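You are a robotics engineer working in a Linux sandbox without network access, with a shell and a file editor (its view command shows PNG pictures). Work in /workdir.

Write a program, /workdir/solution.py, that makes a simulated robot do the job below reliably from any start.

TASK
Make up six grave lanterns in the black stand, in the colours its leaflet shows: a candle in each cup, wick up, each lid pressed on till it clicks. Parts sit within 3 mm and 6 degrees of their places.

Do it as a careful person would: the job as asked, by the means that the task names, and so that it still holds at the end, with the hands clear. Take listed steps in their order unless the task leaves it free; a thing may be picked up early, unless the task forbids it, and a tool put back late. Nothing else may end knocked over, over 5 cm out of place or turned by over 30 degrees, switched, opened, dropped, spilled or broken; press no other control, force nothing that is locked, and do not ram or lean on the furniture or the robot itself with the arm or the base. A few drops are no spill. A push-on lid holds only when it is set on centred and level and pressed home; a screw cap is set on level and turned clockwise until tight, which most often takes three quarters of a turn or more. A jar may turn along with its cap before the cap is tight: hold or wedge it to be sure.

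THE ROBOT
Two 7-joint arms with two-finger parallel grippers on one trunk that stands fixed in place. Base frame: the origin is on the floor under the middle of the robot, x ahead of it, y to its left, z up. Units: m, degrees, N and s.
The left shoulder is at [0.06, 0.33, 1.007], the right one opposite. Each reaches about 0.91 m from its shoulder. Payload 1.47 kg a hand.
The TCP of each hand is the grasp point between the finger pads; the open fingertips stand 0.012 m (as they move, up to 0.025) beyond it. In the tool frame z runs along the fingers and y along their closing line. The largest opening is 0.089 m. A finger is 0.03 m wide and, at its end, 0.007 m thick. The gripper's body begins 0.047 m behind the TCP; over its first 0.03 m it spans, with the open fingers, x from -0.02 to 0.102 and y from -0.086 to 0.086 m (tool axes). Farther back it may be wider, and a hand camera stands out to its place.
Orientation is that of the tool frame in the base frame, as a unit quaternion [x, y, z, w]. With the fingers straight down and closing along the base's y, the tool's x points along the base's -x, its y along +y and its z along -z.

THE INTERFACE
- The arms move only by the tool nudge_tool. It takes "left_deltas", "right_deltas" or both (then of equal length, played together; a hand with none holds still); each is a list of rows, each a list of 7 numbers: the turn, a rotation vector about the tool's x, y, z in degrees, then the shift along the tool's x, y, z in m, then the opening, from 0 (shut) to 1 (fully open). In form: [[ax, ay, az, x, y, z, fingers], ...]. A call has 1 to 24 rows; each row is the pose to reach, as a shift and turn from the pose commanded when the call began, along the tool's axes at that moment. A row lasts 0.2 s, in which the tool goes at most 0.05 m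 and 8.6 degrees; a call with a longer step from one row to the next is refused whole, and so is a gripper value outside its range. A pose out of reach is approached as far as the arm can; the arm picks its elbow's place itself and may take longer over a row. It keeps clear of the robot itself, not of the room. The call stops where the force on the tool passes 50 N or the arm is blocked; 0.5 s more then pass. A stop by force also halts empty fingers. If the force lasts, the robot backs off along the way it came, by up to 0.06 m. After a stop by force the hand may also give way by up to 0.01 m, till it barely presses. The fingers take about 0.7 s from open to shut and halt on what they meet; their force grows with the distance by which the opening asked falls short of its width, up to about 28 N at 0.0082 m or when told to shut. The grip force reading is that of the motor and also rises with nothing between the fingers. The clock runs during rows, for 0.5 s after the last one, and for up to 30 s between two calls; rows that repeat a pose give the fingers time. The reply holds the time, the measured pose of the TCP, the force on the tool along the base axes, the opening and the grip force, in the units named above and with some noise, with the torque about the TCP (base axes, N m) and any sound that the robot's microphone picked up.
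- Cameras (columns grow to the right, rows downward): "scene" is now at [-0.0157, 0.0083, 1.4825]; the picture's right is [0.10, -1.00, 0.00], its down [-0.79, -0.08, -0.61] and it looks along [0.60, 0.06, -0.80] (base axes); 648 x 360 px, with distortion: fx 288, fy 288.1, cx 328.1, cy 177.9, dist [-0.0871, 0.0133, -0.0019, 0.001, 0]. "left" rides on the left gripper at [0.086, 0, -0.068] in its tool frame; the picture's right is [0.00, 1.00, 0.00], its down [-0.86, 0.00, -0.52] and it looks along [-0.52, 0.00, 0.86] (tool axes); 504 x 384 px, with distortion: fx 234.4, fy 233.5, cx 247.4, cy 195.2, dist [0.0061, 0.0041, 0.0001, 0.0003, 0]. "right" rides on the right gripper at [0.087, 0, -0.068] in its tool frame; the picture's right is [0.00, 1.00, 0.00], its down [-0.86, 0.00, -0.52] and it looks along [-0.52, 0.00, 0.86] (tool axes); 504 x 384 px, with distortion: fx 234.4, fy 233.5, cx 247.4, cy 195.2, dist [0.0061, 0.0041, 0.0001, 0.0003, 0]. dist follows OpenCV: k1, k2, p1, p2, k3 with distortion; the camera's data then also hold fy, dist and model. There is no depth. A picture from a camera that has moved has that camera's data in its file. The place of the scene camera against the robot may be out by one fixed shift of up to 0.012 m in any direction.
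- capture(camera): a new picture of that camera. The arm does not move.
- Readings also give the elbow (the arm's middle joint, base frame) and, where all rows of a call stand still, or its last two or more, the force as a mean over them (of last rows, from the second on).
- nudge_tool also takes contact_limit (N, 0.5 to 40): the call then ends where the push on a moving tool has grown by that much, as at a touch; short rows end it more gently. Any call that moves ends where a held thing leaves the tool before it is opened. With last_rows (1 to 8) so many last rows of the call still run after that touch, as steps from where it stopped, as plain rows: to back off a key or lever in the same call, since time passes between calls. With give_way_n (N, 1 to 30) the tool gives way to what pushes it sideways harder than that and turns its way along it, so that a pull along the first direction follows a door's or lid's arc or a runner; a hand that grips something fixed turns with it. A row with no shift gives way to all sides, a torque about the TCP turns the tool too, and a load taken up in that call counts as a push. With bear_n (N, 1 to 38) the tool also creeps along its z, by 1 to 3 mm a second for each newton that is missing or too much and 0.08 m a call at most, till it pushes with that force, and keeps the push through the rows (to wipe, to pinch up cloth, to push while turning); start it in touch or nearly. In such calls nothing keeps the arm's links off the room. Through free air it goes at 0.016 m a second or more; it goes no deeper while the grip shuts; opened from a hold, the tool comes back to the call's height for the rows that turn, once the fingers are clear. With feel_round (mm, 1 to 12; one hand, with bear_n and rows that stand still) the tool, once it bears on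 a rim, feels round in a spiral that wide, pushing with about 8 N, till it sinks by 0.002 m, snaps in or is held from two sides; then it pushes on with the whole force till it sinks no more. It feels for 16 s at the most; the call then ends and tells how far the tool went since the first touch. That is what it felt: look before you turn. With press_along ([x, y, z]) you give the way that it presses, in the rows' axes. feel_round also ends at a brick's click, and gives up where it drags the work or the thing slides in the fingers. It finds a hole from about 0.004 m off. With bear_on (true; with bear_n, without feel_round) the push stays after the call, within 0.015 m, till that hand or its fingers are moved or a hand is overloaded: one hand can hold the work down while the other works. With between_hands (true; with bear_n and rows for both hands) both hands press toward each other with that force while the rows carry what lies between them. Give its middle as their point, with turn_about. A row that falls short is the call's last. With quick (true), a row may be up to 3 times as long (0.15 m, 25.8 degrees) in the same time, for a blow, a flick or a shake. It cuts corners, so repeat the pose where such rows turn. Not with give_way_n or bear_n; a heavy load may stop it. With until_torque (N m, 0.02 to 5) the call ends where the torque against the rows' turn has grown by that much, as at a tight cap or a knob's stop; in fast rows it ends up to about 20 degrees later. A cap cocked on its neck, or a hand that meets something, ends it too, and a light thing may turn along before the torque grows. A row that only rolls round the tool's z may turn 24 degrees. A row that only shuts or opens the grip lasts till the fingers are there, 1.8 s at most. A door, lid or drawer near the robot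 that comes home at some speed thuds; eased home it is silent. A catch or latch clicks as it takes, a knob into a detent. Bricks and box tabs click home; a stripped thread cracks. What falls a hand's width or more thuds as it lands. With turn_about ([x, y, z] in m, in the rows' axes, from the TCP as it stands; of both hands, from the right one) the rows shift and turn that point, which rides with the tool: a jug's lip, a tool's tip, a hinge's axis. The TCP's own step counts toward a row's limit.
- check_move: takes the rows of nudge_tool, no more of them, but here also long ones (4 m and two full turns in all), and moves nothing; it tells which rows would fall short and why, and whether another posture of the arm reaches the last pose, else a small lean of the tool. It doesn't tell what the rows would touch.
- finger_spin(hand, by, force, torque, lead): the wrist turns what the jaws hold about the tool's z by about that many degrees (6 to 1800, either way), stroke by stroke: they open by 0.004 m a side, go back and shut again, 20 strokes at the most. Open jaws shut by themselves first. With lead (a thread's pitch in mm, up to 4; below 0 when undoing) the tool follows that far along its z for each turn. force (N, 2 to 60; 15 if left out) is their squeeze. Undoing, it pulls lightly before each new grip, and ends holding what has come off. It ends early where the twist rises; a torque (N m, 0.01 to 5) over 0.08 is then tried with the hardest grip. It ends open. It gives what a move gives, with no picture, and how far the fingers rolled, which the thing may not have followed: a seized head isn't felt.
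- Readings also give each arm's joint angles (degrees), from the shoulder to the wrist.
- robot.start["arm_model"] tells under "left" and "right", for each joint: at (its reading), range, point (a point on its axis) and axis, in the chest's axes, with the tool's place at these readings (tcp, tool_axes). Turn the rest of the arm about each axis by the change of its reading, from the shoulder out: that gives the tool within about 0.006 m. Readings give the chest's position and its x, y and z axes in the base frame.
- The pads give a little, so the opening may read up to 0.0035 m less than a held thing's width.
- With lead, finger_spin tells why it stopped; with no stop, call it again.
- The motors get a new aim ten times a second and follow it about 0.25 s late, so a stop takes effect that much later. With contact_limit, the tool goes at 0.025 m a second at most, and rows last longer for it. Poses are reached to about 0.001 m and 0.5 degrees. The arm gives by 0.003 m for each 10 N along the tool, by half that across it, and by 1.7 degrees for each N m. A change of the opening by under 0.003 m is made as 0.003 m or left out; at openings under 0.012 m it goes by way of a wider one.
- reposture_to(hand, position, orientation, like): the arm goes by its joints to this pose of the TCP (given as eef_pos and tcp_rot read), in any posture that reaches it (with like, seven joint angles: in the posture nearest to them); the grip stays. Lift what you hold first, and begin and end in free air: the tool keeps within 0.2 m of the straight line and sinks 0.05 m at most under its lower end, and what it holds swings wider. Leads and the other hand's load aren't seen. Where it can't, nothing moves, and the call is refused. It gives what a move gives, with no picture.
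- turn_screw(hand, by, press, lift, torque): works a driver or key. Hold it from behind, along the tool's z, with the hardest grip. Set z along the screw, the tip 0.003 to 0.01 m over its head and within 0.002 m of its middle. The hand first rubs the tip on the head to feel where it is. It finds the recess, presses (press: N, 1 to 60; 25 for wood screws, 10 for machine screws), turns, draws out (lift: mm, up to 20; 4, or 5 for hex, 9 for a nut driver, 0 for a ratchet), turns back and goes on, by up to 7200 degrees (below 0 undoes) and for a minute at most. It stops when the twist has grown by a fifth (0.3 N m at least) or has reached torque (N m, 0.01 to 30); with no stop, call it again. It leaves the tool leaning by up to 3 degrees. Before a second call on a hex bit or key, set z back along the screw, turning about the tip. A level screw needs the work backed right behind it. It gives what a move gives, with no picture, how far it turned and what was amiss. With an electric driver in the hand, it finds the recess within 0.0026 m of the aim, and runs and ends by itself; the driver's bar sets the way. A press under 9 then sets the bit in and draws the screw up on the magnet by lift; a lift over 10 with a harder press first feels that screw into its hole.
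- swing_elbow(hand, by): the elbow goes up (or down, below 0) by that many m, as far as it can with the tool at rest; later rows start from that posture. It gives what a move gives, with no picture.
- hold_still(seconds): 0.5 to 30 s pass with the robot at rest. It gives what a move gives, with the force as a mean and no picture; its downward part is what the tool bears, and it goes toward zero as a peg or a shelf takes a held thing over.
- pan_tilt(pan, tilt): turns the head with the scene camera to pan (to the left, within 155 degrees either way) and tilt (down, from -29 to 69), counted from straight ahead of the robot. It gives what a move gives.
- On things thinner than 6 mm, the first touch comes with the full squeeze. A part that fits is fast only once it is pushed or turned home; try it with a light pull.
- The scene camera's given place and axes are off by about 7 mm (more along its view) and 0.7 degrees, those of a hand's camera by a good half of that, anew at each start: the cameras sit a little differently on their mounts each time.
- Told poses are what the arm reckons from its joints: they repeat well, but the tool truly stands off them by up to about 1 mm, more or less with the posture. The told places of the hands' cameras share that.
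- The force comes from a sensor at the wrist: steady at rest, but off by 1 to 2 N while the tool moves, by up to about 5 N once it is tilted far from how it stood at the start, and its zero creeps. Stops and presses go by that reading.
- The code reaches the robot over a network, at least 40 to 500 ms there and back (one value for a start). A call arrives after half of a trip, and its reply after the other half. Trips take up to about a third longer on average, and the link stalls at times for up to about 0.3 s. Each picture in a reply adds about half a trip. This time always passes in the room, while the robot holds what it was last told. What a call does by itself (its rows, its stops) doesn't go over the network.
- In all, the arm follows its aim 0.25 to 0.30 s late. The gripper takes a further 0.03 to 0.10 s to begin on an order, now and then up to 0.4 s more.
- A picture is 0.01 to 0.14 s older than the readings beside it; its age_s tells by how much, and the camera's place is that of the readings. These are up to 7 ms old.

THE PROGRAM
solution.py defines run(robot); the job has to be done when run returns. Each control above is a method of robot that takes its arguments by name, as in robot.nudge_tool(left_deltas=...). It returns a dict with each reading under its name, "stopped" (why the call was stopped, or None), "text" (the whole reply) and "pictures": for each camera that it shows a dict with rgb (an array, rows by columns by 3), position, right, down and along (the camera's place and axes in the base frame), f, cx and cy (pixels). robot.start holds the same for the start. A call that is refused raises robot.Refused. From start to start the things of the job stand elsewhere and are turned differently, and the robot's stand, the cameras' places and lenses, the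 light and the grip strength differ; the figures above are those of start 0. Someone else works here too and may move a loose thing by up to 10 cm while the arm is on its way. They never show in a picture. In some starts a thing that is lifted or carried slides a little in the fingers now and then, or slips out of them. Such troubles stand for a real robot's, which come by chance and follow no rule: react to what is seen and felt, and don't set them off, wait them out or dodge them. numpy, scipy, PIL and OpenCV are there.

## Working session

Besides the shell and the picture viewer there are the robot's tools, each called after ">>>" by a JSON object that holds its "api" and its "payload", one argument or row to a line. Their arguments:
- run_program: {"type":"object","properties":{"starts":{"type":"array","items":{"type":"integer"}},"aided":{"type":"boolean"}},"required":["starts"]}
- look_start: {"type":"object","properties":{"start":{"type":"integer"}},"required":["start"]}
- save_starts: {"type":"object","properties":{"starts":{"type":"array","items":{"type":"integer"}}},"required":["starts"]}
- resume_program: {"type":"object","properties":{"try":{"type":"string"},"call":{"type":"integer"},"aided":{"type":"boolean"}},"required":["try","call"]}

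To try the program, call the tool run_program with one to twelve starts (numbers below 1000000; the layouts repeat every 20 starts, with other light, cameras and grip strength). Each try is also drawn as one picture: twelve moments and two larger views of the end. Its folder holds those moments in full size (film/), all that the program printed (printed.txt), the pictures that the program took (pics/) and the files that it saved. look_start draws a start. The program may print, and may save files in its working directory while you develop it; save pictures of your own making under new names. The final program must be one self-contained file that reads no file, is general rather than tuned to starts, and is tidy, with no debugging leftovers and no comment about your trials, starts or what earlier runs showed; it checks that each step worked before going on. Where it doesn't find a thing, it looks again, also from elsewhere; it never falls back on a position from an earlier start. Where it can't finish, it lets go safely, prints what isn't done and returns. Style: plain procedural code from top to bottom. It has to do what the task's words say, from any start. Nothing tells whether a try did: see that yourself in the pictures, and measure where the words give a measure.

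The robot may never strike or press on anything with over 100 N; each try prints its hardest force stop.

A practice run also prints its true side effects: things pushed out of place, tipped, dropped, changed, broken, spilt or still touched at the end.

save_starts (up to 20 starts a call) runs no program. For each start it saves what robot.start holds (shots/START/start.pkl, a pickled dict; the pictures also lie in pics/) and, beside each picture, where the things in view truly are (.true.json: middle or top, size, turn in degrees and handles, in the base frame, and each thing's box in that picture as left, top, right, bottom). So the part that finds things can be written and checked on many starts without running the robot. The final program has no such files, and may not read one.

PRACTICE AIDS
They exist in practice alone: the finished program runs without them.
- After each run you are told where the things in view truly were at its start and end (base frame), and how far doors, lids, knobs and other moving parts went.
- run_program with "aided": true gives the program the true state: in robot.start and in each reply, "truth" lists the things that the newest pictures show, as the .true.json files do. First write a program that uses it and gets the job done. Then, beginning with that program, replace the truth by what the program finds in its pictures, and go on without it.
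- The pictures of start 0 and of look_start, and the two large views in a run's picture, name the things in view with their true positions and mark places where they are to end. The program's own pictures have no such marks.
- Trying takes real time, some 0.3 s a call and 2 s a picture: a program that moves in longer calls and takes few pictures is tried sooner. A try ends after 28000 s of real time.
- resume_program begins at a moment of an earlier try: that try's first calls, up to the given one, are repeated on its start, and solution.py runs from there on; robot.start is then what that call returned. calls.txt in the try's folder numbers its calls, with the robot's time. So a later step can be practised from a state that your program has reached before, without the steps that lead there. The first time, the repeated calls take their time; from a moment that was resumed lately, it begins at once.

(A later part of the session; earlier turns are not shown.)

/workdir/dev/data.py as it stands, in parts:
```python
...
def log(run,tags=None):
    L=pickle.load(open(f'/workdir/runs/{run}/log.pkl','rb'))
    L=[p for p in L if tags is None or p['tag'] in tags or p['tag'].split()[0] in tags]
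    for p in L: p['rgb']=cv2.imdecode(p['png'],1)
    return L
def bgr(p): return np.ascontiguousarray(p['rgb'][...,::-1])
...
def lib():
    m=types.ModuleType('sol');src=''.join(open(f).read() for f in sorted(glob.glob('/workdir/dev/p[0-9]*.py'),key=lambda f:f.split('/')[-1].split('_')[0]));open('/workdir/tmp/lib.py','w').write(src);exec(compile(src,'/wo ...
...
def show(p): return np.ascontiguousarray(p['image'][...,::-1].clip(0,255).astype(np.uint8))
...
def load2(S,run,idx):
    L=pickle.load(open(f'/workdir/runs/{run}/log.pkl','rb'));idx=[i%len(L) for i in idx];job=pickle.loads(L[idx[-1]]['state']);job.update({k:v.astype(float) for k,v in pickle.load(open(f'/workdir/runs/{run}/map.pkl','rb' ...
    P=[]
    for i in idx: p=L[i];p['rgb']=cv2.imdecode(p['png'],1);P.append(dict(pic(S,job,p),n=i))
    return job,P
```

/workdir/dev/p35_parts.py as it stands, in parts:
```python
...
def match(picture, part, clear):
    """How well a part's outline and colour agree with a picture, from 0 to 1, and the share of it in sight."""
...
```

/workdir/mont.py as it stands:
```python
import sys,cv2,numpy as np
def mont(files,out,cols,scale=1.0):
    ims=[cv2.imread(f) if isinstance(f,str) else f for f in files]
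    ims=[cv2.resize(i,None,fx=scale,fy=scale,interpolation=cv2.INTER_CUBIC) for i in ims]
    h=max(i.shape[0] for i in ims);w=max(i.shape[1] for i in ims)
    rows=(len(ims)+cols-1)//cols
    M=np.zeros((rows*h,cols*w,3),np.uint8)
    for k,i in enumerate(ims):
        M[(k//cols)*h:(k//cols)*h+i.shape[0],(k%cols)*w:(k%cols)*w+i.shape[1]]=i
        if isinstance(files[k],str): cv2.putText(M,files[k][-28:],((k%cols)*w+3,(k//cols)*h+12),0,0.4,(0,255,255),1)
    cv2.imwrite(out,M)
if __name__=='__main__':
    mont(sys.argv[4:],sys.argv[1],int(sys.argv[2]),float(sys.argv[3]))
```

```bash
cd /workdir/runs/021_start57; grep -n "put_in  left 0" trace.txt | head -5; grep -E "^choose_move|^put_in" trace.txt | cut -c1-120 | sed -n 20,40p
```

```text
205:put_in  left 0 h-151/l0 -> False | !!
217:put_in  left 0 h-151/l0 -> False | !!
229:put_in  left 0 h-151/l0 -> False | !!
241:put_in  left 0 h-151/l0 -> False | !!
254:put_in  left 0 h-151/l0 -> False | !!
put_in  right 5 h25/l0 -> True | 
choose_move  1 [0 1] -> left seat1 cost0.5 white@(673.8,291.4,744.9) s0.96
put_in  left 1 h-57/l15 -> True | 
choose_move  1 [0] -> right seat0 cost1.1 white@(720.4,-144.4,744.7) s0.86
put_in  right 0 h64/l30 -> True | 
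choose_move  2 [0 1 2 3 4 5] -> right seat4 cost0.0 gold@(539.9,-182.9,743.9) s0.96
put_in  right 4 h42/l0 -> True | 
choose_move  2 [0 1 2 3 5] -> right seat5 cost0.0 gold@(656.7,-278.2,743.8) s0.93
put_in  right 5 h45/l0 -> True | 
choose_move  2 [0 1 2 3] -> left seat3 cost0.0 gold@(479.7,-27.0,744.5) s0.93
put_in  left 3 h-44/l0 -> True | 
choose_move  2 [0 1 2] -> right seat2 cost1.0 gold@(653.2,-172.6,744.7) s0.97
put_in  right 2 h73/l5 -> True | 
choose_move  2 [0 1] -> right seat1 cost2.0 gold@(813.2,-248.7,745.0) s1.00
put_in  right 1 h59/l20 -> True | 
choose_move  2 [0] -> left seat0 cost2.7 gold@(467.2,-180.6,744.4) s0.98
put_in  left 0 h-151/l0 -> False | !!
choose_move  2 [0] -> left seat0 cost2.7 gold@(512.0,183.6,745.1) s0.98
put_in  left 0 h-151/l0 -> False | !!
choose_move  2 [0] -> left seat0 cost2.7 gold@(513.3,183.2,745.1) s0.98
put_in  left 0 h-151/l0 -> False | !!
```

```bash
cd /workdir/dev; sed -i 's/job\[.robot.\]=types.SimpleNamespace(capture=/job["robot"]=types.SimpleNamespace(hold_still=lambda seconds:dict(p["reading"],stopped=None),capture=/' data.py; grep -n "def pic" -A2 data.py; cat > /tmp/v.py <<'E'
from data import *
import os
S=lib();job,P=load2(S,'021_start56',[0,2,4,6,12,15])
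print(job['tint'])
os.system('rm -f /workdir/tmp/*.png')
rows=[np.hstack([show(p),cv2.cvtColor((p['white']*255).astype(np.uint8),8),cv2.cvtColor((p['table']*255).astype(np.uint8),8)]) for p in (P[0],P[2],P[3])]
cv2.imwrite('/workdir/tmp/a.png',np.vstack(rows))
E
PYTHONPATH=. python /tmp/v.py
```

```text
15:def pic(S,job,p):
16-    job["robot"]=types.SimpleNamespace(hold_still=lambda seconds:dict(p["reading"],stopped=None),capture=lambda camera:{'pictures':{camera:p}});job['reading']=p['reading'];return S.take_picture(job,p['cam'])
17-def tstand(L):Traceback (most recent call last):
  File "/tmp/v.py", line 1, in <module>
    from data import *
  File "/workdir/dev/data.py", line 1, in <module>
    import pickle,cv2,numpy as np,sys,glob
ModuleNotFoundError: No module named 'cv2'
```

View /workdir/tmp/a.png

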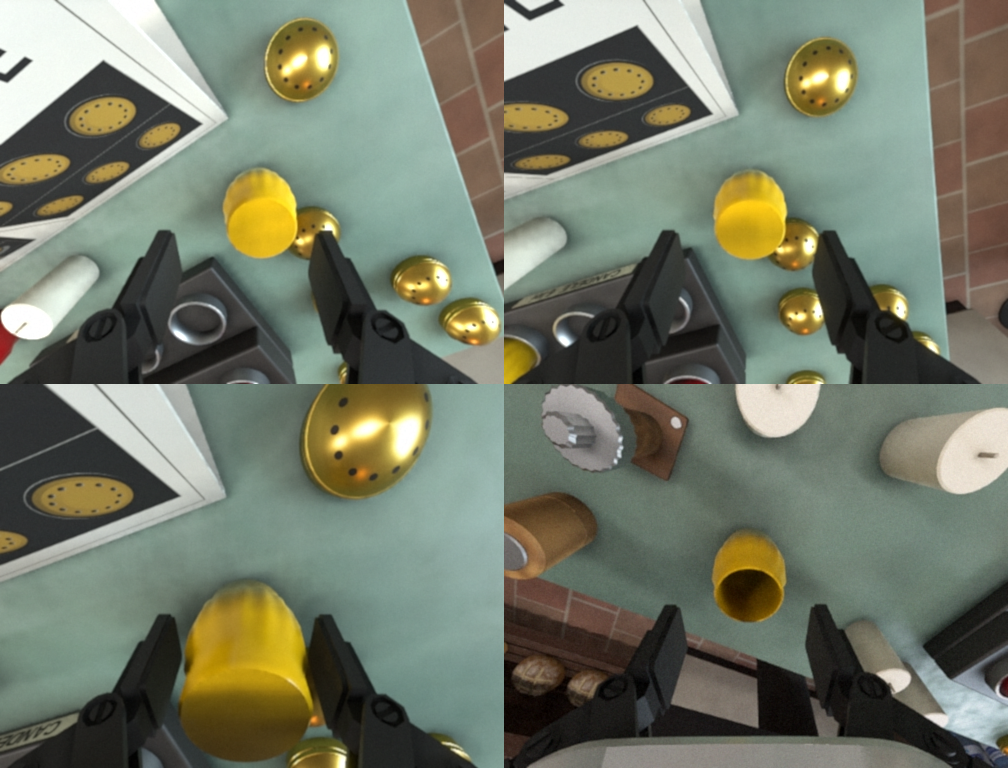

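```bash
cd /workdir/dev; rm -f ../tmp/*.png; python - < /tmp/v.py
```

```text
{'left': [np.float32(0.15612173), np.float32(-0.17621827), np.float32(4.949309)], 'right': [np.float32(-0.12962174), np.float32(-0.10002589), np.float32(4.966689)]}
```

View /workdir/tmp/a.png

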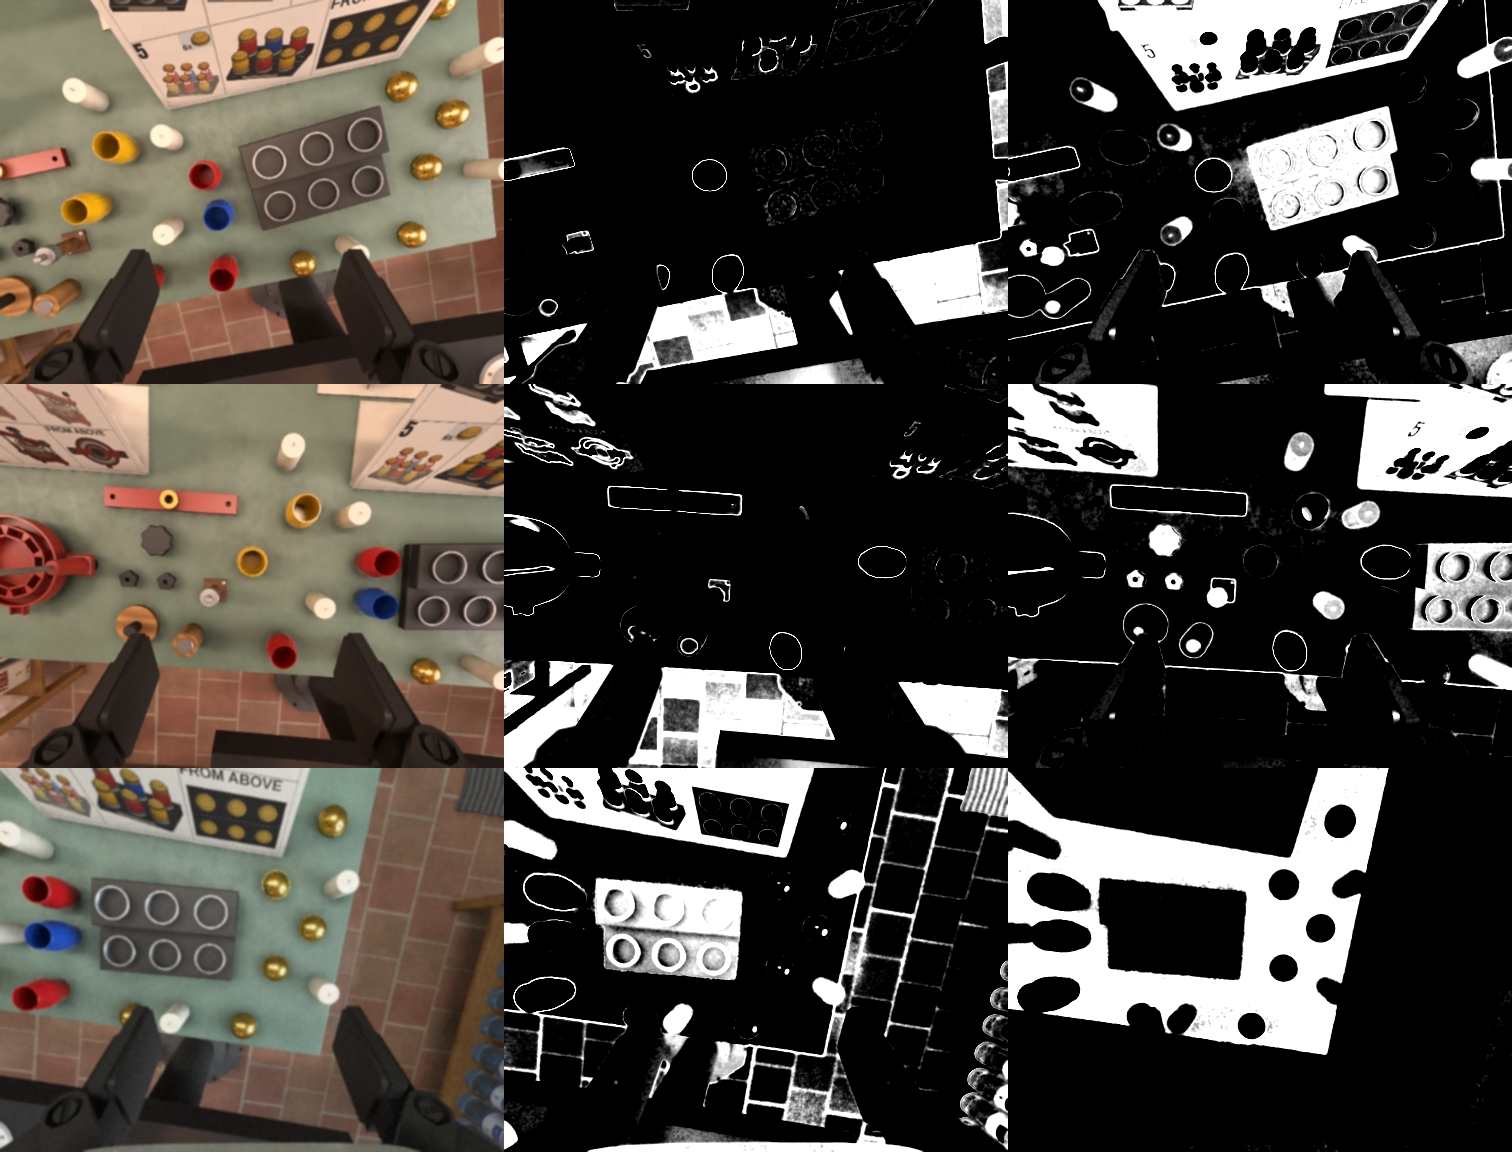

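>>> {"api": "save_starts", "payload": {
  "starts": [100,101,102,103,104,105,106,107,108,109,110,111,112,113,114,115,116,117,118,119]
}}

```text
shots/100: start.pkl, pics/000_scene.true.json, pics/000_right.true.json, pics/000_left.true.json
shots/101: start.pkl, pics/000_scene.true.json, pics/000_right.true.json, pics/000_left.true.json
shots/102: start.pkl, pics/000_scene.true.json, pics/000_right.true.json, pics/000_left.true.json
shots/103: start.pkl, pics/000_scene.true.json, pics/000_right.true.json, pics/000_left.true.json
shots/104: start.pkl, pics/000_scene.true.json, pics/000_right.true.json, pics/000_left.true.json
shots/105: start.pkl, pics/000_scene.true.json, pics/000_right.true.json, pics/000_left.true.json
shots/106: start.pkl, pics/000_scene.true.json, pics/000_right.true.json, pics/000_left.true.json
shots/107: start.pkl, pics/000_scene.true.json, pics/000_right.true.json, pics/000_left.true.json
shots/108: start.pkl, pics/000_scene.true.json, pics/000_right.true.json, pics/000_left.true.json
shots/109: start.pkl, pics/000_scene.true.json, pics/000_right.true.json, pics/000_left.true.json
shots/110: start.pkl, pics/000_scene.true.json, pics/000_right.true.json, pics/000_left.true.json
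shots/111: start.pkl, pics/000_scene.true.json, pics/000_right.true.json, pics/000_left.true.json
shots/112: start.pkl, pics/000_scene.true.json, pics/000_right.true.json, pics/000_left.true.json
shots/113: start.pkl, pics/000_scene.true.json, pics/000_right.true.json, pics/000_left.true.json
shots/114: start.pkl, pics/000_scene.true.json, pics/000_right.true.json, pics/000_left.true.json
shots/115: start.pkl, pics/000_scene.true.json, pics/000_right.true.json, pics/000_left.true.json
shots/116: start.pkl, pics/000_scene.true.json, pics/000_right.true.json, pics/000_left.true.json
shots/117: start.pkl, pics/000_scene.true.json, pics/000_right.true.json, pics/000_left.true.json
shots/118: start.pkl, pics/000_scene.true.json, pics/000_right.true.json, pics/000_left.true.json
shots/119: start.pkl, pics/000_scene.true.json, pics/000_right.true.json, pics/000_left.true.json
```

```bash
cd /workdir/runs/021_start53; grep -A5 "^make_handy  white@(518" trace.txt | cut -c1-170 | head -8; awk '/^make_handy  white@\(517/{f=1} f' trace.txt | grep -E "sight|guarded|pick_up" | cut -c1-150 | head -36; cd ../021_start61;  awk '/^make_handy/{f=1} f' trace.txt | grep -E "sight|guarded|pick_up" | cut -c1-150 | head -14
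```

```text
make_handy  white@(518.2,-17.3,755.8)^[ 0.13  0.99 -0.02] s1.00 -> None
  choose_grip  white@(518.2,-17.3,755.8)^[ 0.13  0.99 -0.02] s1.00 -> [5.896 right h-7/l15]
  pick_up  right white@(518.2,-17.3,755.8)^[ 0.13  0.99 -0.02] s1.00 h-7/l15 -> False | !!
    sight -> white@(517.1,-18.1,755.6)^[ 0.12  0.99 -0.02] s1.00 | (-1.1,-0.8,-0.2) m0.98/1.00 pic47
    top_mark pic47 white@(524.5,45.4,754.5)^[-0.12 -0.99  0.02] s1.00 -> 0.085
    guarded True left -1.2 [0.2, 0.6, 0.0] t 399.7 J [-102  -40  140  113   28   28   31]
  pick_up  left white@(517.1,-18.1,755.6)^[ 0.12  0.99 -0.02] s1.00 h-7/l10 -> False | !!
    sight -> white@(511.1,-22.8,755.2)^[ 0.16  0.99 -0.01] s1.00 | (-5.9,-4.7,-0.4) m0.97/1.00 pic49
    guarded True left -1.0 [-0.6, -0.4, -0.4] t 425.0 J [ -9  43  49 112 -58  42  68]
    sight -> white@(501.1,-22.8,754.7)^[ 0.32  0.95 -0.  ] s1.00 | (-10.0,0.0,-0.5) m0.73/0.45 pic50
  pick_up  right white@(511.1,-22.8,755.2)^[ 0.16  0.99 -0.01] s1.00 h-9/l30 -> False | !!
    sight -> white@(504.0,-27.7,755.0)^[ 0.25  0.97 -0.01] s1.00 | (-7.2,-4.9,-0.2) m1.00/1.00 pic51
    guarded True left 0.8 [-0.2, 0.8, 0.0] t 449.1 J [-100  -36  140  125  -17   10   75]
    sight -> white@(502.7,-30.1,754.9)^[ 0.25  0.97 -0.01] s1.00 | (-1.2,-2.4,-0.1) m0.98/0.80 pic52
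  pick_up  right white@(504.0,-27.7,755.0)^[ 0.25  0.97 -0.01] s1.00 h166/l-5 -> False | !!
    sight -> white@(505.0,-32.2,754.7)^[ 0.26  0.97 -0.  ] s1.00 | (1.0,-4.5,-0.3) m0.98/0.79 pic53
    guarded True left 0.3 [0.0, 0.9, -0.1] t 476.4 J [-119  -35  155  110   17   36 -139]
    sight -> white@(506.2,-35.2,754.8)^[ 0.28  0.96 -0.01] s1.00 | (1.2,-2.9,0.1) m0.83/0.55 pic54
  pick_up  right white@(505.0,-32.2,754.7)^[ 0.26  0.97 -0.  ] s1.00 h-15/l45 -> False | !!
    sight -> white@(501.4,-35.8,754.5)^[ 0.26  0.97 -0.  ] s1.00 | (-3.6,-3.6,-0.2) m1.00/1.00 pic55
    guarded True left -0.4 [0.0, 0.4, 0.5] t 507.4 J [-102  -35  145  121  -69   23  130]
    sight -> white@(500.1,-37.7,754.2)^[0.28 0.96 0.01] s1.00 | (-1.3,-1.8,-0.3) m0.99/0.82 pic56
  pick_up  left white@(501.4,-35.8,754.5)^[ 0.26  0.97 -0.  ] s1.00 h-15/l-15 -> False | !!
    sight -> white@(498.9,-39.0,754.2)^[ 0.28  0.96 -0.  ] s1.00 | (-2.5,-3.2,-0.3) m0.88/1.00 pic57
    guarded False left 8.0 [0.0, 0.2, -0.3] t 535.0 J [ -4  60  56  85 -41  75  44]
  pick_up  left white@(498.9,-39.0,754.2)^[ 0.28  0.96 -0.  ] s1.00 h-16/l0 -> False | !!
    sight -> white@(501.0,-42.0,754.1)^[ 0.27  0.96 -0.  ] s1.00 | (2.1,-3.0,-0.1) m0.95/1.00 pic58
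    guarded True left -0.2 [-0.4, 0.0, 0.0] t 548.7 J [ -9  52  55 102 -51  56  52]
    sight -> white@(498.8,-44.8,754.1)^[ 0.21  0.98 -0.01] s1.00 | (-2.2,-2.8,-0.0) m0.62/0.80 pic59
  pick_up  right white@(501.0,-42.0,754.1)^[ 0.27  0.96 -0.  ] s1.00 h-15/l5 -> False | !!
    sight -> white@(500.1,-45.7,754.2)^[ 0.26  0.97 -0.  ] s1.00 | (-0.9,-3.7,0.1) m0.99/1.00 pic60
    guarded True left 0.7 [0.0, 0.7, -0.2] t 572.8 J [ -7  43  48 110 -50  47  85]
    sight -> white@(495.1,-46.1,753.7)^[ 0.28  0.96 -0.  ] s1.00 | (-5.0,-0.5,-0.4) m0.82/0.80 pic61
  pick_up  right white@(500.1,-45.7,754.2)^[ 0.26  0.97 -0.  ] s1.00 h165/l-25 -> False | !!
    sight -> white@(505.9,-49.7,754.2)^[ 0.22  0.98 -0.  ] s1.00 | (5.8,-4.0,0.0) m0.85/0.79 pic62
    guarded True left -0.3 [-0.4, 0.7, 0.0] t 594.8 J [-18  54  66 117 -91  63 -67]
    sight -> white@(514.0,-50.1,754.2)^[0.42 0.91 0.  ] s1.00 | (8.1,-0.4,0.1) m0.42/0.62 pic63
  pick_up  left white@(505.9,-49.7,754.2)^[ 0.22  0.98 -0.  ] s1.00 h-13/l-5 -> False | !!
    sight -> white@(489.3,-48.3,754.0)^[ 0.41  0.91 -0.  ] s1.00 | (-16.6,1.4,-0.2) m0.96/1.00 pic64
  pick_up  right white@(489.3,-48.3,754.0)^[ 0.41  0.91 -0.  ] s1.00 h-24/l-10 -> False | !!
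    sight -> white@(487.9,-47.4,754.0)^[ 0.43  0.91 -0.  ] s1.00 | (-1.5,0.9,0.0) m0.95/1.00 pic65
    guarded True left 0.0 [0.0, 0.6, 0.0] t 640.1 J [-13  50  53 104 -37  55  79]
  pick_up  left white@(472.7,81.8,744.0) s0.97 h-30/l0 -> True | 
    sight -> white@(471.0,84.8,744.0) s0.97 | (-1.7,2.9,-0.0) m0.98/1.00 pic51
    guarded True left -0.1 [-0.2, 0.0, 0.2] t 406.4 J [-33  35  67 123 -43  51  32]
    sight -> white@(470.6,85.3,743.7) s0.97 | (-0.4,0.5,-0.3) m0.90/1.00 pic52
      guarded False left 19.8 [0.1, -0.2, 0.8] t 423.9 J [-53  34  66 122 -42  50  29]
  pick_up  right white@(500.4,11.8,761.8)^[ 0.41  0.91 -0.  ] s1.00 h-24/l50 -> False | !!
    sight -> white@(500.6,11.3,761.5)^[0.4  0.91 0.  ] s1.00 | (0.2,-0.5,-0.2) m1.00/1.00 pic54
    guarded True left 0.6 [-0.7, 0.6, 1.4] t 444.7 J [-100  -42  150  109  -54   38  127]
    sight -> white@(499.9,14.7,761.4)^[ 0.53  0.85 -0.  ] s1.00 | (-0.6,3.4,-0.1) m0.98/0.86 pic55
  pick_up  right white@(500.6,11.3,761.5)^[0.4  0.91 0.  ] s1.00 h-24/l55 -> False | !!
    sight -> white@(496.4,14.8,761.4)^[0.59 0.81 0.  ] s1.00 | (-4.2,3.5,-0.1) m1.00/1.00 pic56
pick_up  right white@(767.2,-217.1,744.1) s0.97 h9/l15 -> True | 
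  sight -> white@(767.8,-217.5,744.1) s0.97 | (0.6,-0.4,-0.0) m0.89/1.00 pic57
  guarded True left 0.2 [0.2, 0.5, -0.1] t 474.4 J [-148  -54  145   75   37   47  -19]
```

```bash
cd /workdir/runs/021_start53; ls; awk '$0 ~ /(40[0-9]|45[0-5])\.[0-9] s/' calls.txt | cut -c1-260 | head -12; sed -n 1,3p calls.txt | cut -c1-200; cd /workdir/dev; rm -f ../tmp/*.png; python - <<'E'
from data import *
A=log('021_start53');B=log('021_start61')
cv2.imwrite('/workdir/tmp/a.png',np.vstack([np.hstack([bgr(A[i]) for i in (47,48,52)]),np.hstack([bgr(B[i]) for i in (54,55,56)])]))
E
```

```text
calls.txt
film
film.png
log.pkl
map.pkl
pics
printed.txt
solution.py
trace.txt
266 400.7 s nudge_tool
267 401.6 s nudge_tool
268 402.7 s nudge_tool
269 403.6 s nudge_tool
270 404.7 s hold_still
271 404.8 s capture
272 406.6 s nudge_tool
295 450.0 s nudge_tool
296 451.0 s nudge_tool
297 452.0 s nudge_tool
298 452.9 s nudge_tool
299 454.0 s hold_still
1 1.2 s nudge_tool
2 5.6 s reposture_to
3 7.2 s nudge_tool
```

View /workdir/tmp/a.png

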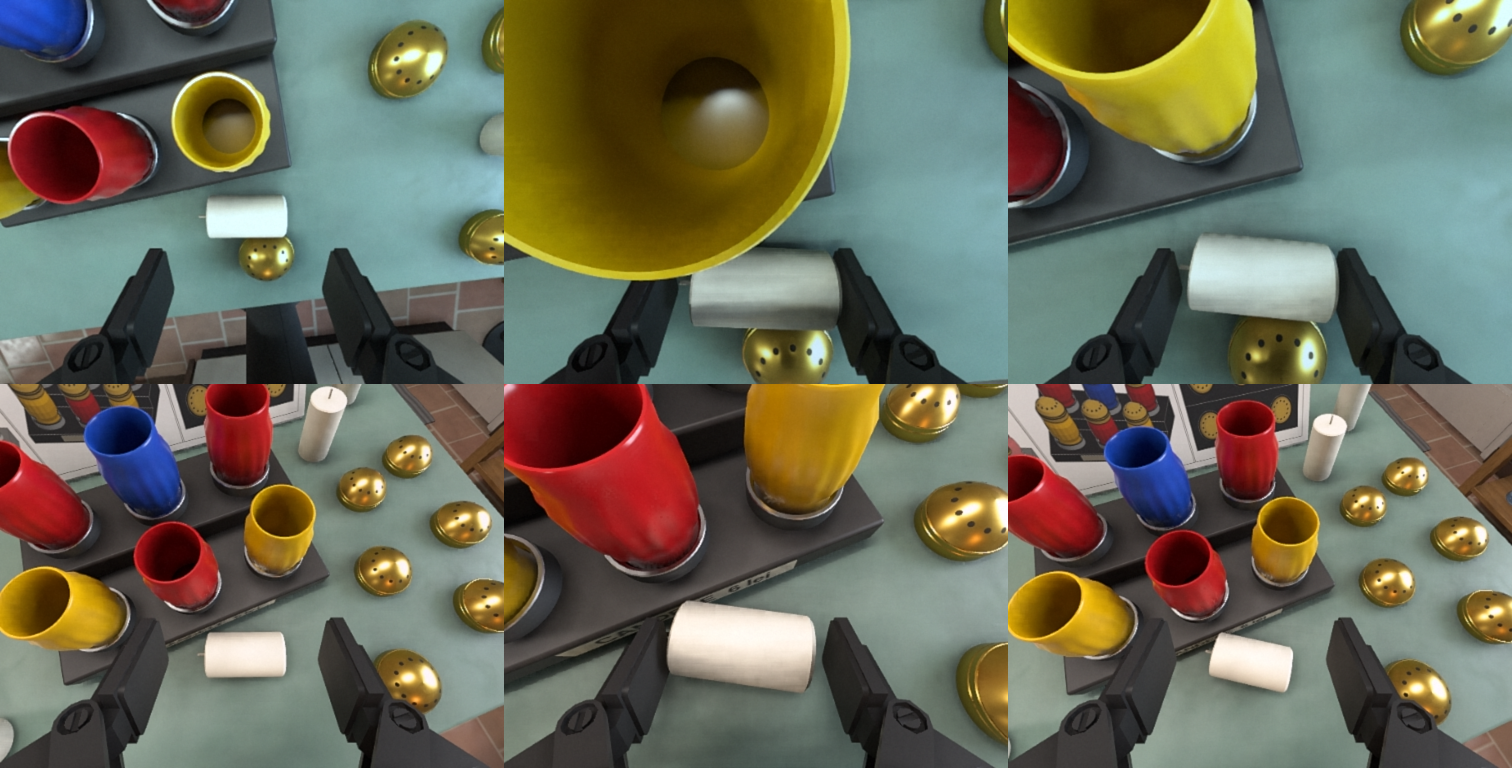

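```bash
cd /workdir/runs; python - <<'E'
import glob,re,collections
tot=collections.Counter();sl=collections.defaultdict(list)
for f in sorted(glob.glob('*/trace.txt')):
    L=open(f).read().split('\n');last=None;ev=[];n=0
    for i,l in enumerate(L):
        m=re.match(r'\s*pick_up  (\w+) (\w+)@(\S+) (s\S+ )?(h\S+)',l)
        if m: last=m;n+=1;tot[m[2]]+=1;ph='lift'
        if re.match(r'\s*(put_in|set_down|hand_over)',l): ph=l.split()[0]
        if 'left the tool' in l and 'TESTDROP' not in ''.join(L[i-2:i]): ev.append((n,last[2],last[1][0],last[5],'^' in last[3],ph,re.search(r'row (\d+)',l)[1]))
        m=re.search(r'slid pic \d+ \((\S+)\) (\S+)',l)
        if m and last: sl[last[2]].append(round(float(m[1].split(',')[2])))
    if ev: print(f[:11],ev)
print(tot);print({k:sorted(v) for k,v in sl.items()})
E
```

```text
012_start24 [(4, 'white', 'l', 'h8/l45', False, 'lift', '5')]
013_start24 [(4, 'white', 'l', 'h8/l45', False, 'lift', '5'), (6, 'gold', 'r', 'h62/l45', False, 'lift', '8')]
014_start24 [(15, 'white', 'l', 'h-0/l0', False, 'lift', '4')]
017_start31 [(10, 'white', 'r', 'h53/l15', False, 'put_in', '11'), (12, 'white', 'l', 'h-1/l0', False, 'lift', '5'), (13, 'white', 'l', 'h-41/l0', False, 'lift', '5')]
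017_start33 [(14, 'gold', 'r', 'h2/l0', False, 'lift', '5')]
018_start37 [(7, 'red', 'r', 'h90/l-5', False, 'set_down', '5'), (15, 'white', 'r', 'h63/l30', False, 'lift', '5')]
019_start32 [(14, 'white', 'l', 'h-7/l10', False, 'put_in', '5')]
019_start39 [(12, 'white', 'l', 'h0/l0', False, 'lift', '5')]
021_start52 [(10, 'white', 'l', 'h-7/l15', False, 'put_in', '5')]
021_start53 [(7, 'white', 'l', 'h-43/l0', False, 'put_in', '7'), (10, 'white', 'l', 'h-4/l15', False, 'lift', '4'), (12, 'white', 'r', 'h14/l0', False, 'lift', '5')]
021_start61 [(8, 'white', 'l', 'h-38/l0', False, 'lift', '5')]
Counter({'gold': 338, 'white': 252, 'red': 139, 'yellow': 94, 'blue': 42})
{'gold': [-10, -7, -6, -4, -4, -4, -4, -4, -4, -3, -3, -3, -3, -3, -3, -3, -2, -2, -2, -2, -2, -2, -1, -1, -1, -1, 0, 1, 1, 1, 2, 2, 2, 2, 2, 2, 2, 2, 2, 2, 6], 'yellow': [-8, -2, -1, 1, 1, 2, 2, 2, 9, 18], 'white': [-2, -2, -1, -1, 0, 0, 1, 1, 1, 1, 1, 1, 2, 2, 2, 2, 2, 2, 2, 2, 2, 2, 2, 2, 2, 2, 2, 3, 3, 3, 3, 3, 3, 4, 4, 5, 5, 11, 12], 'red': [-3, -1, 0, 2, 7], 'blue': [3]}
```

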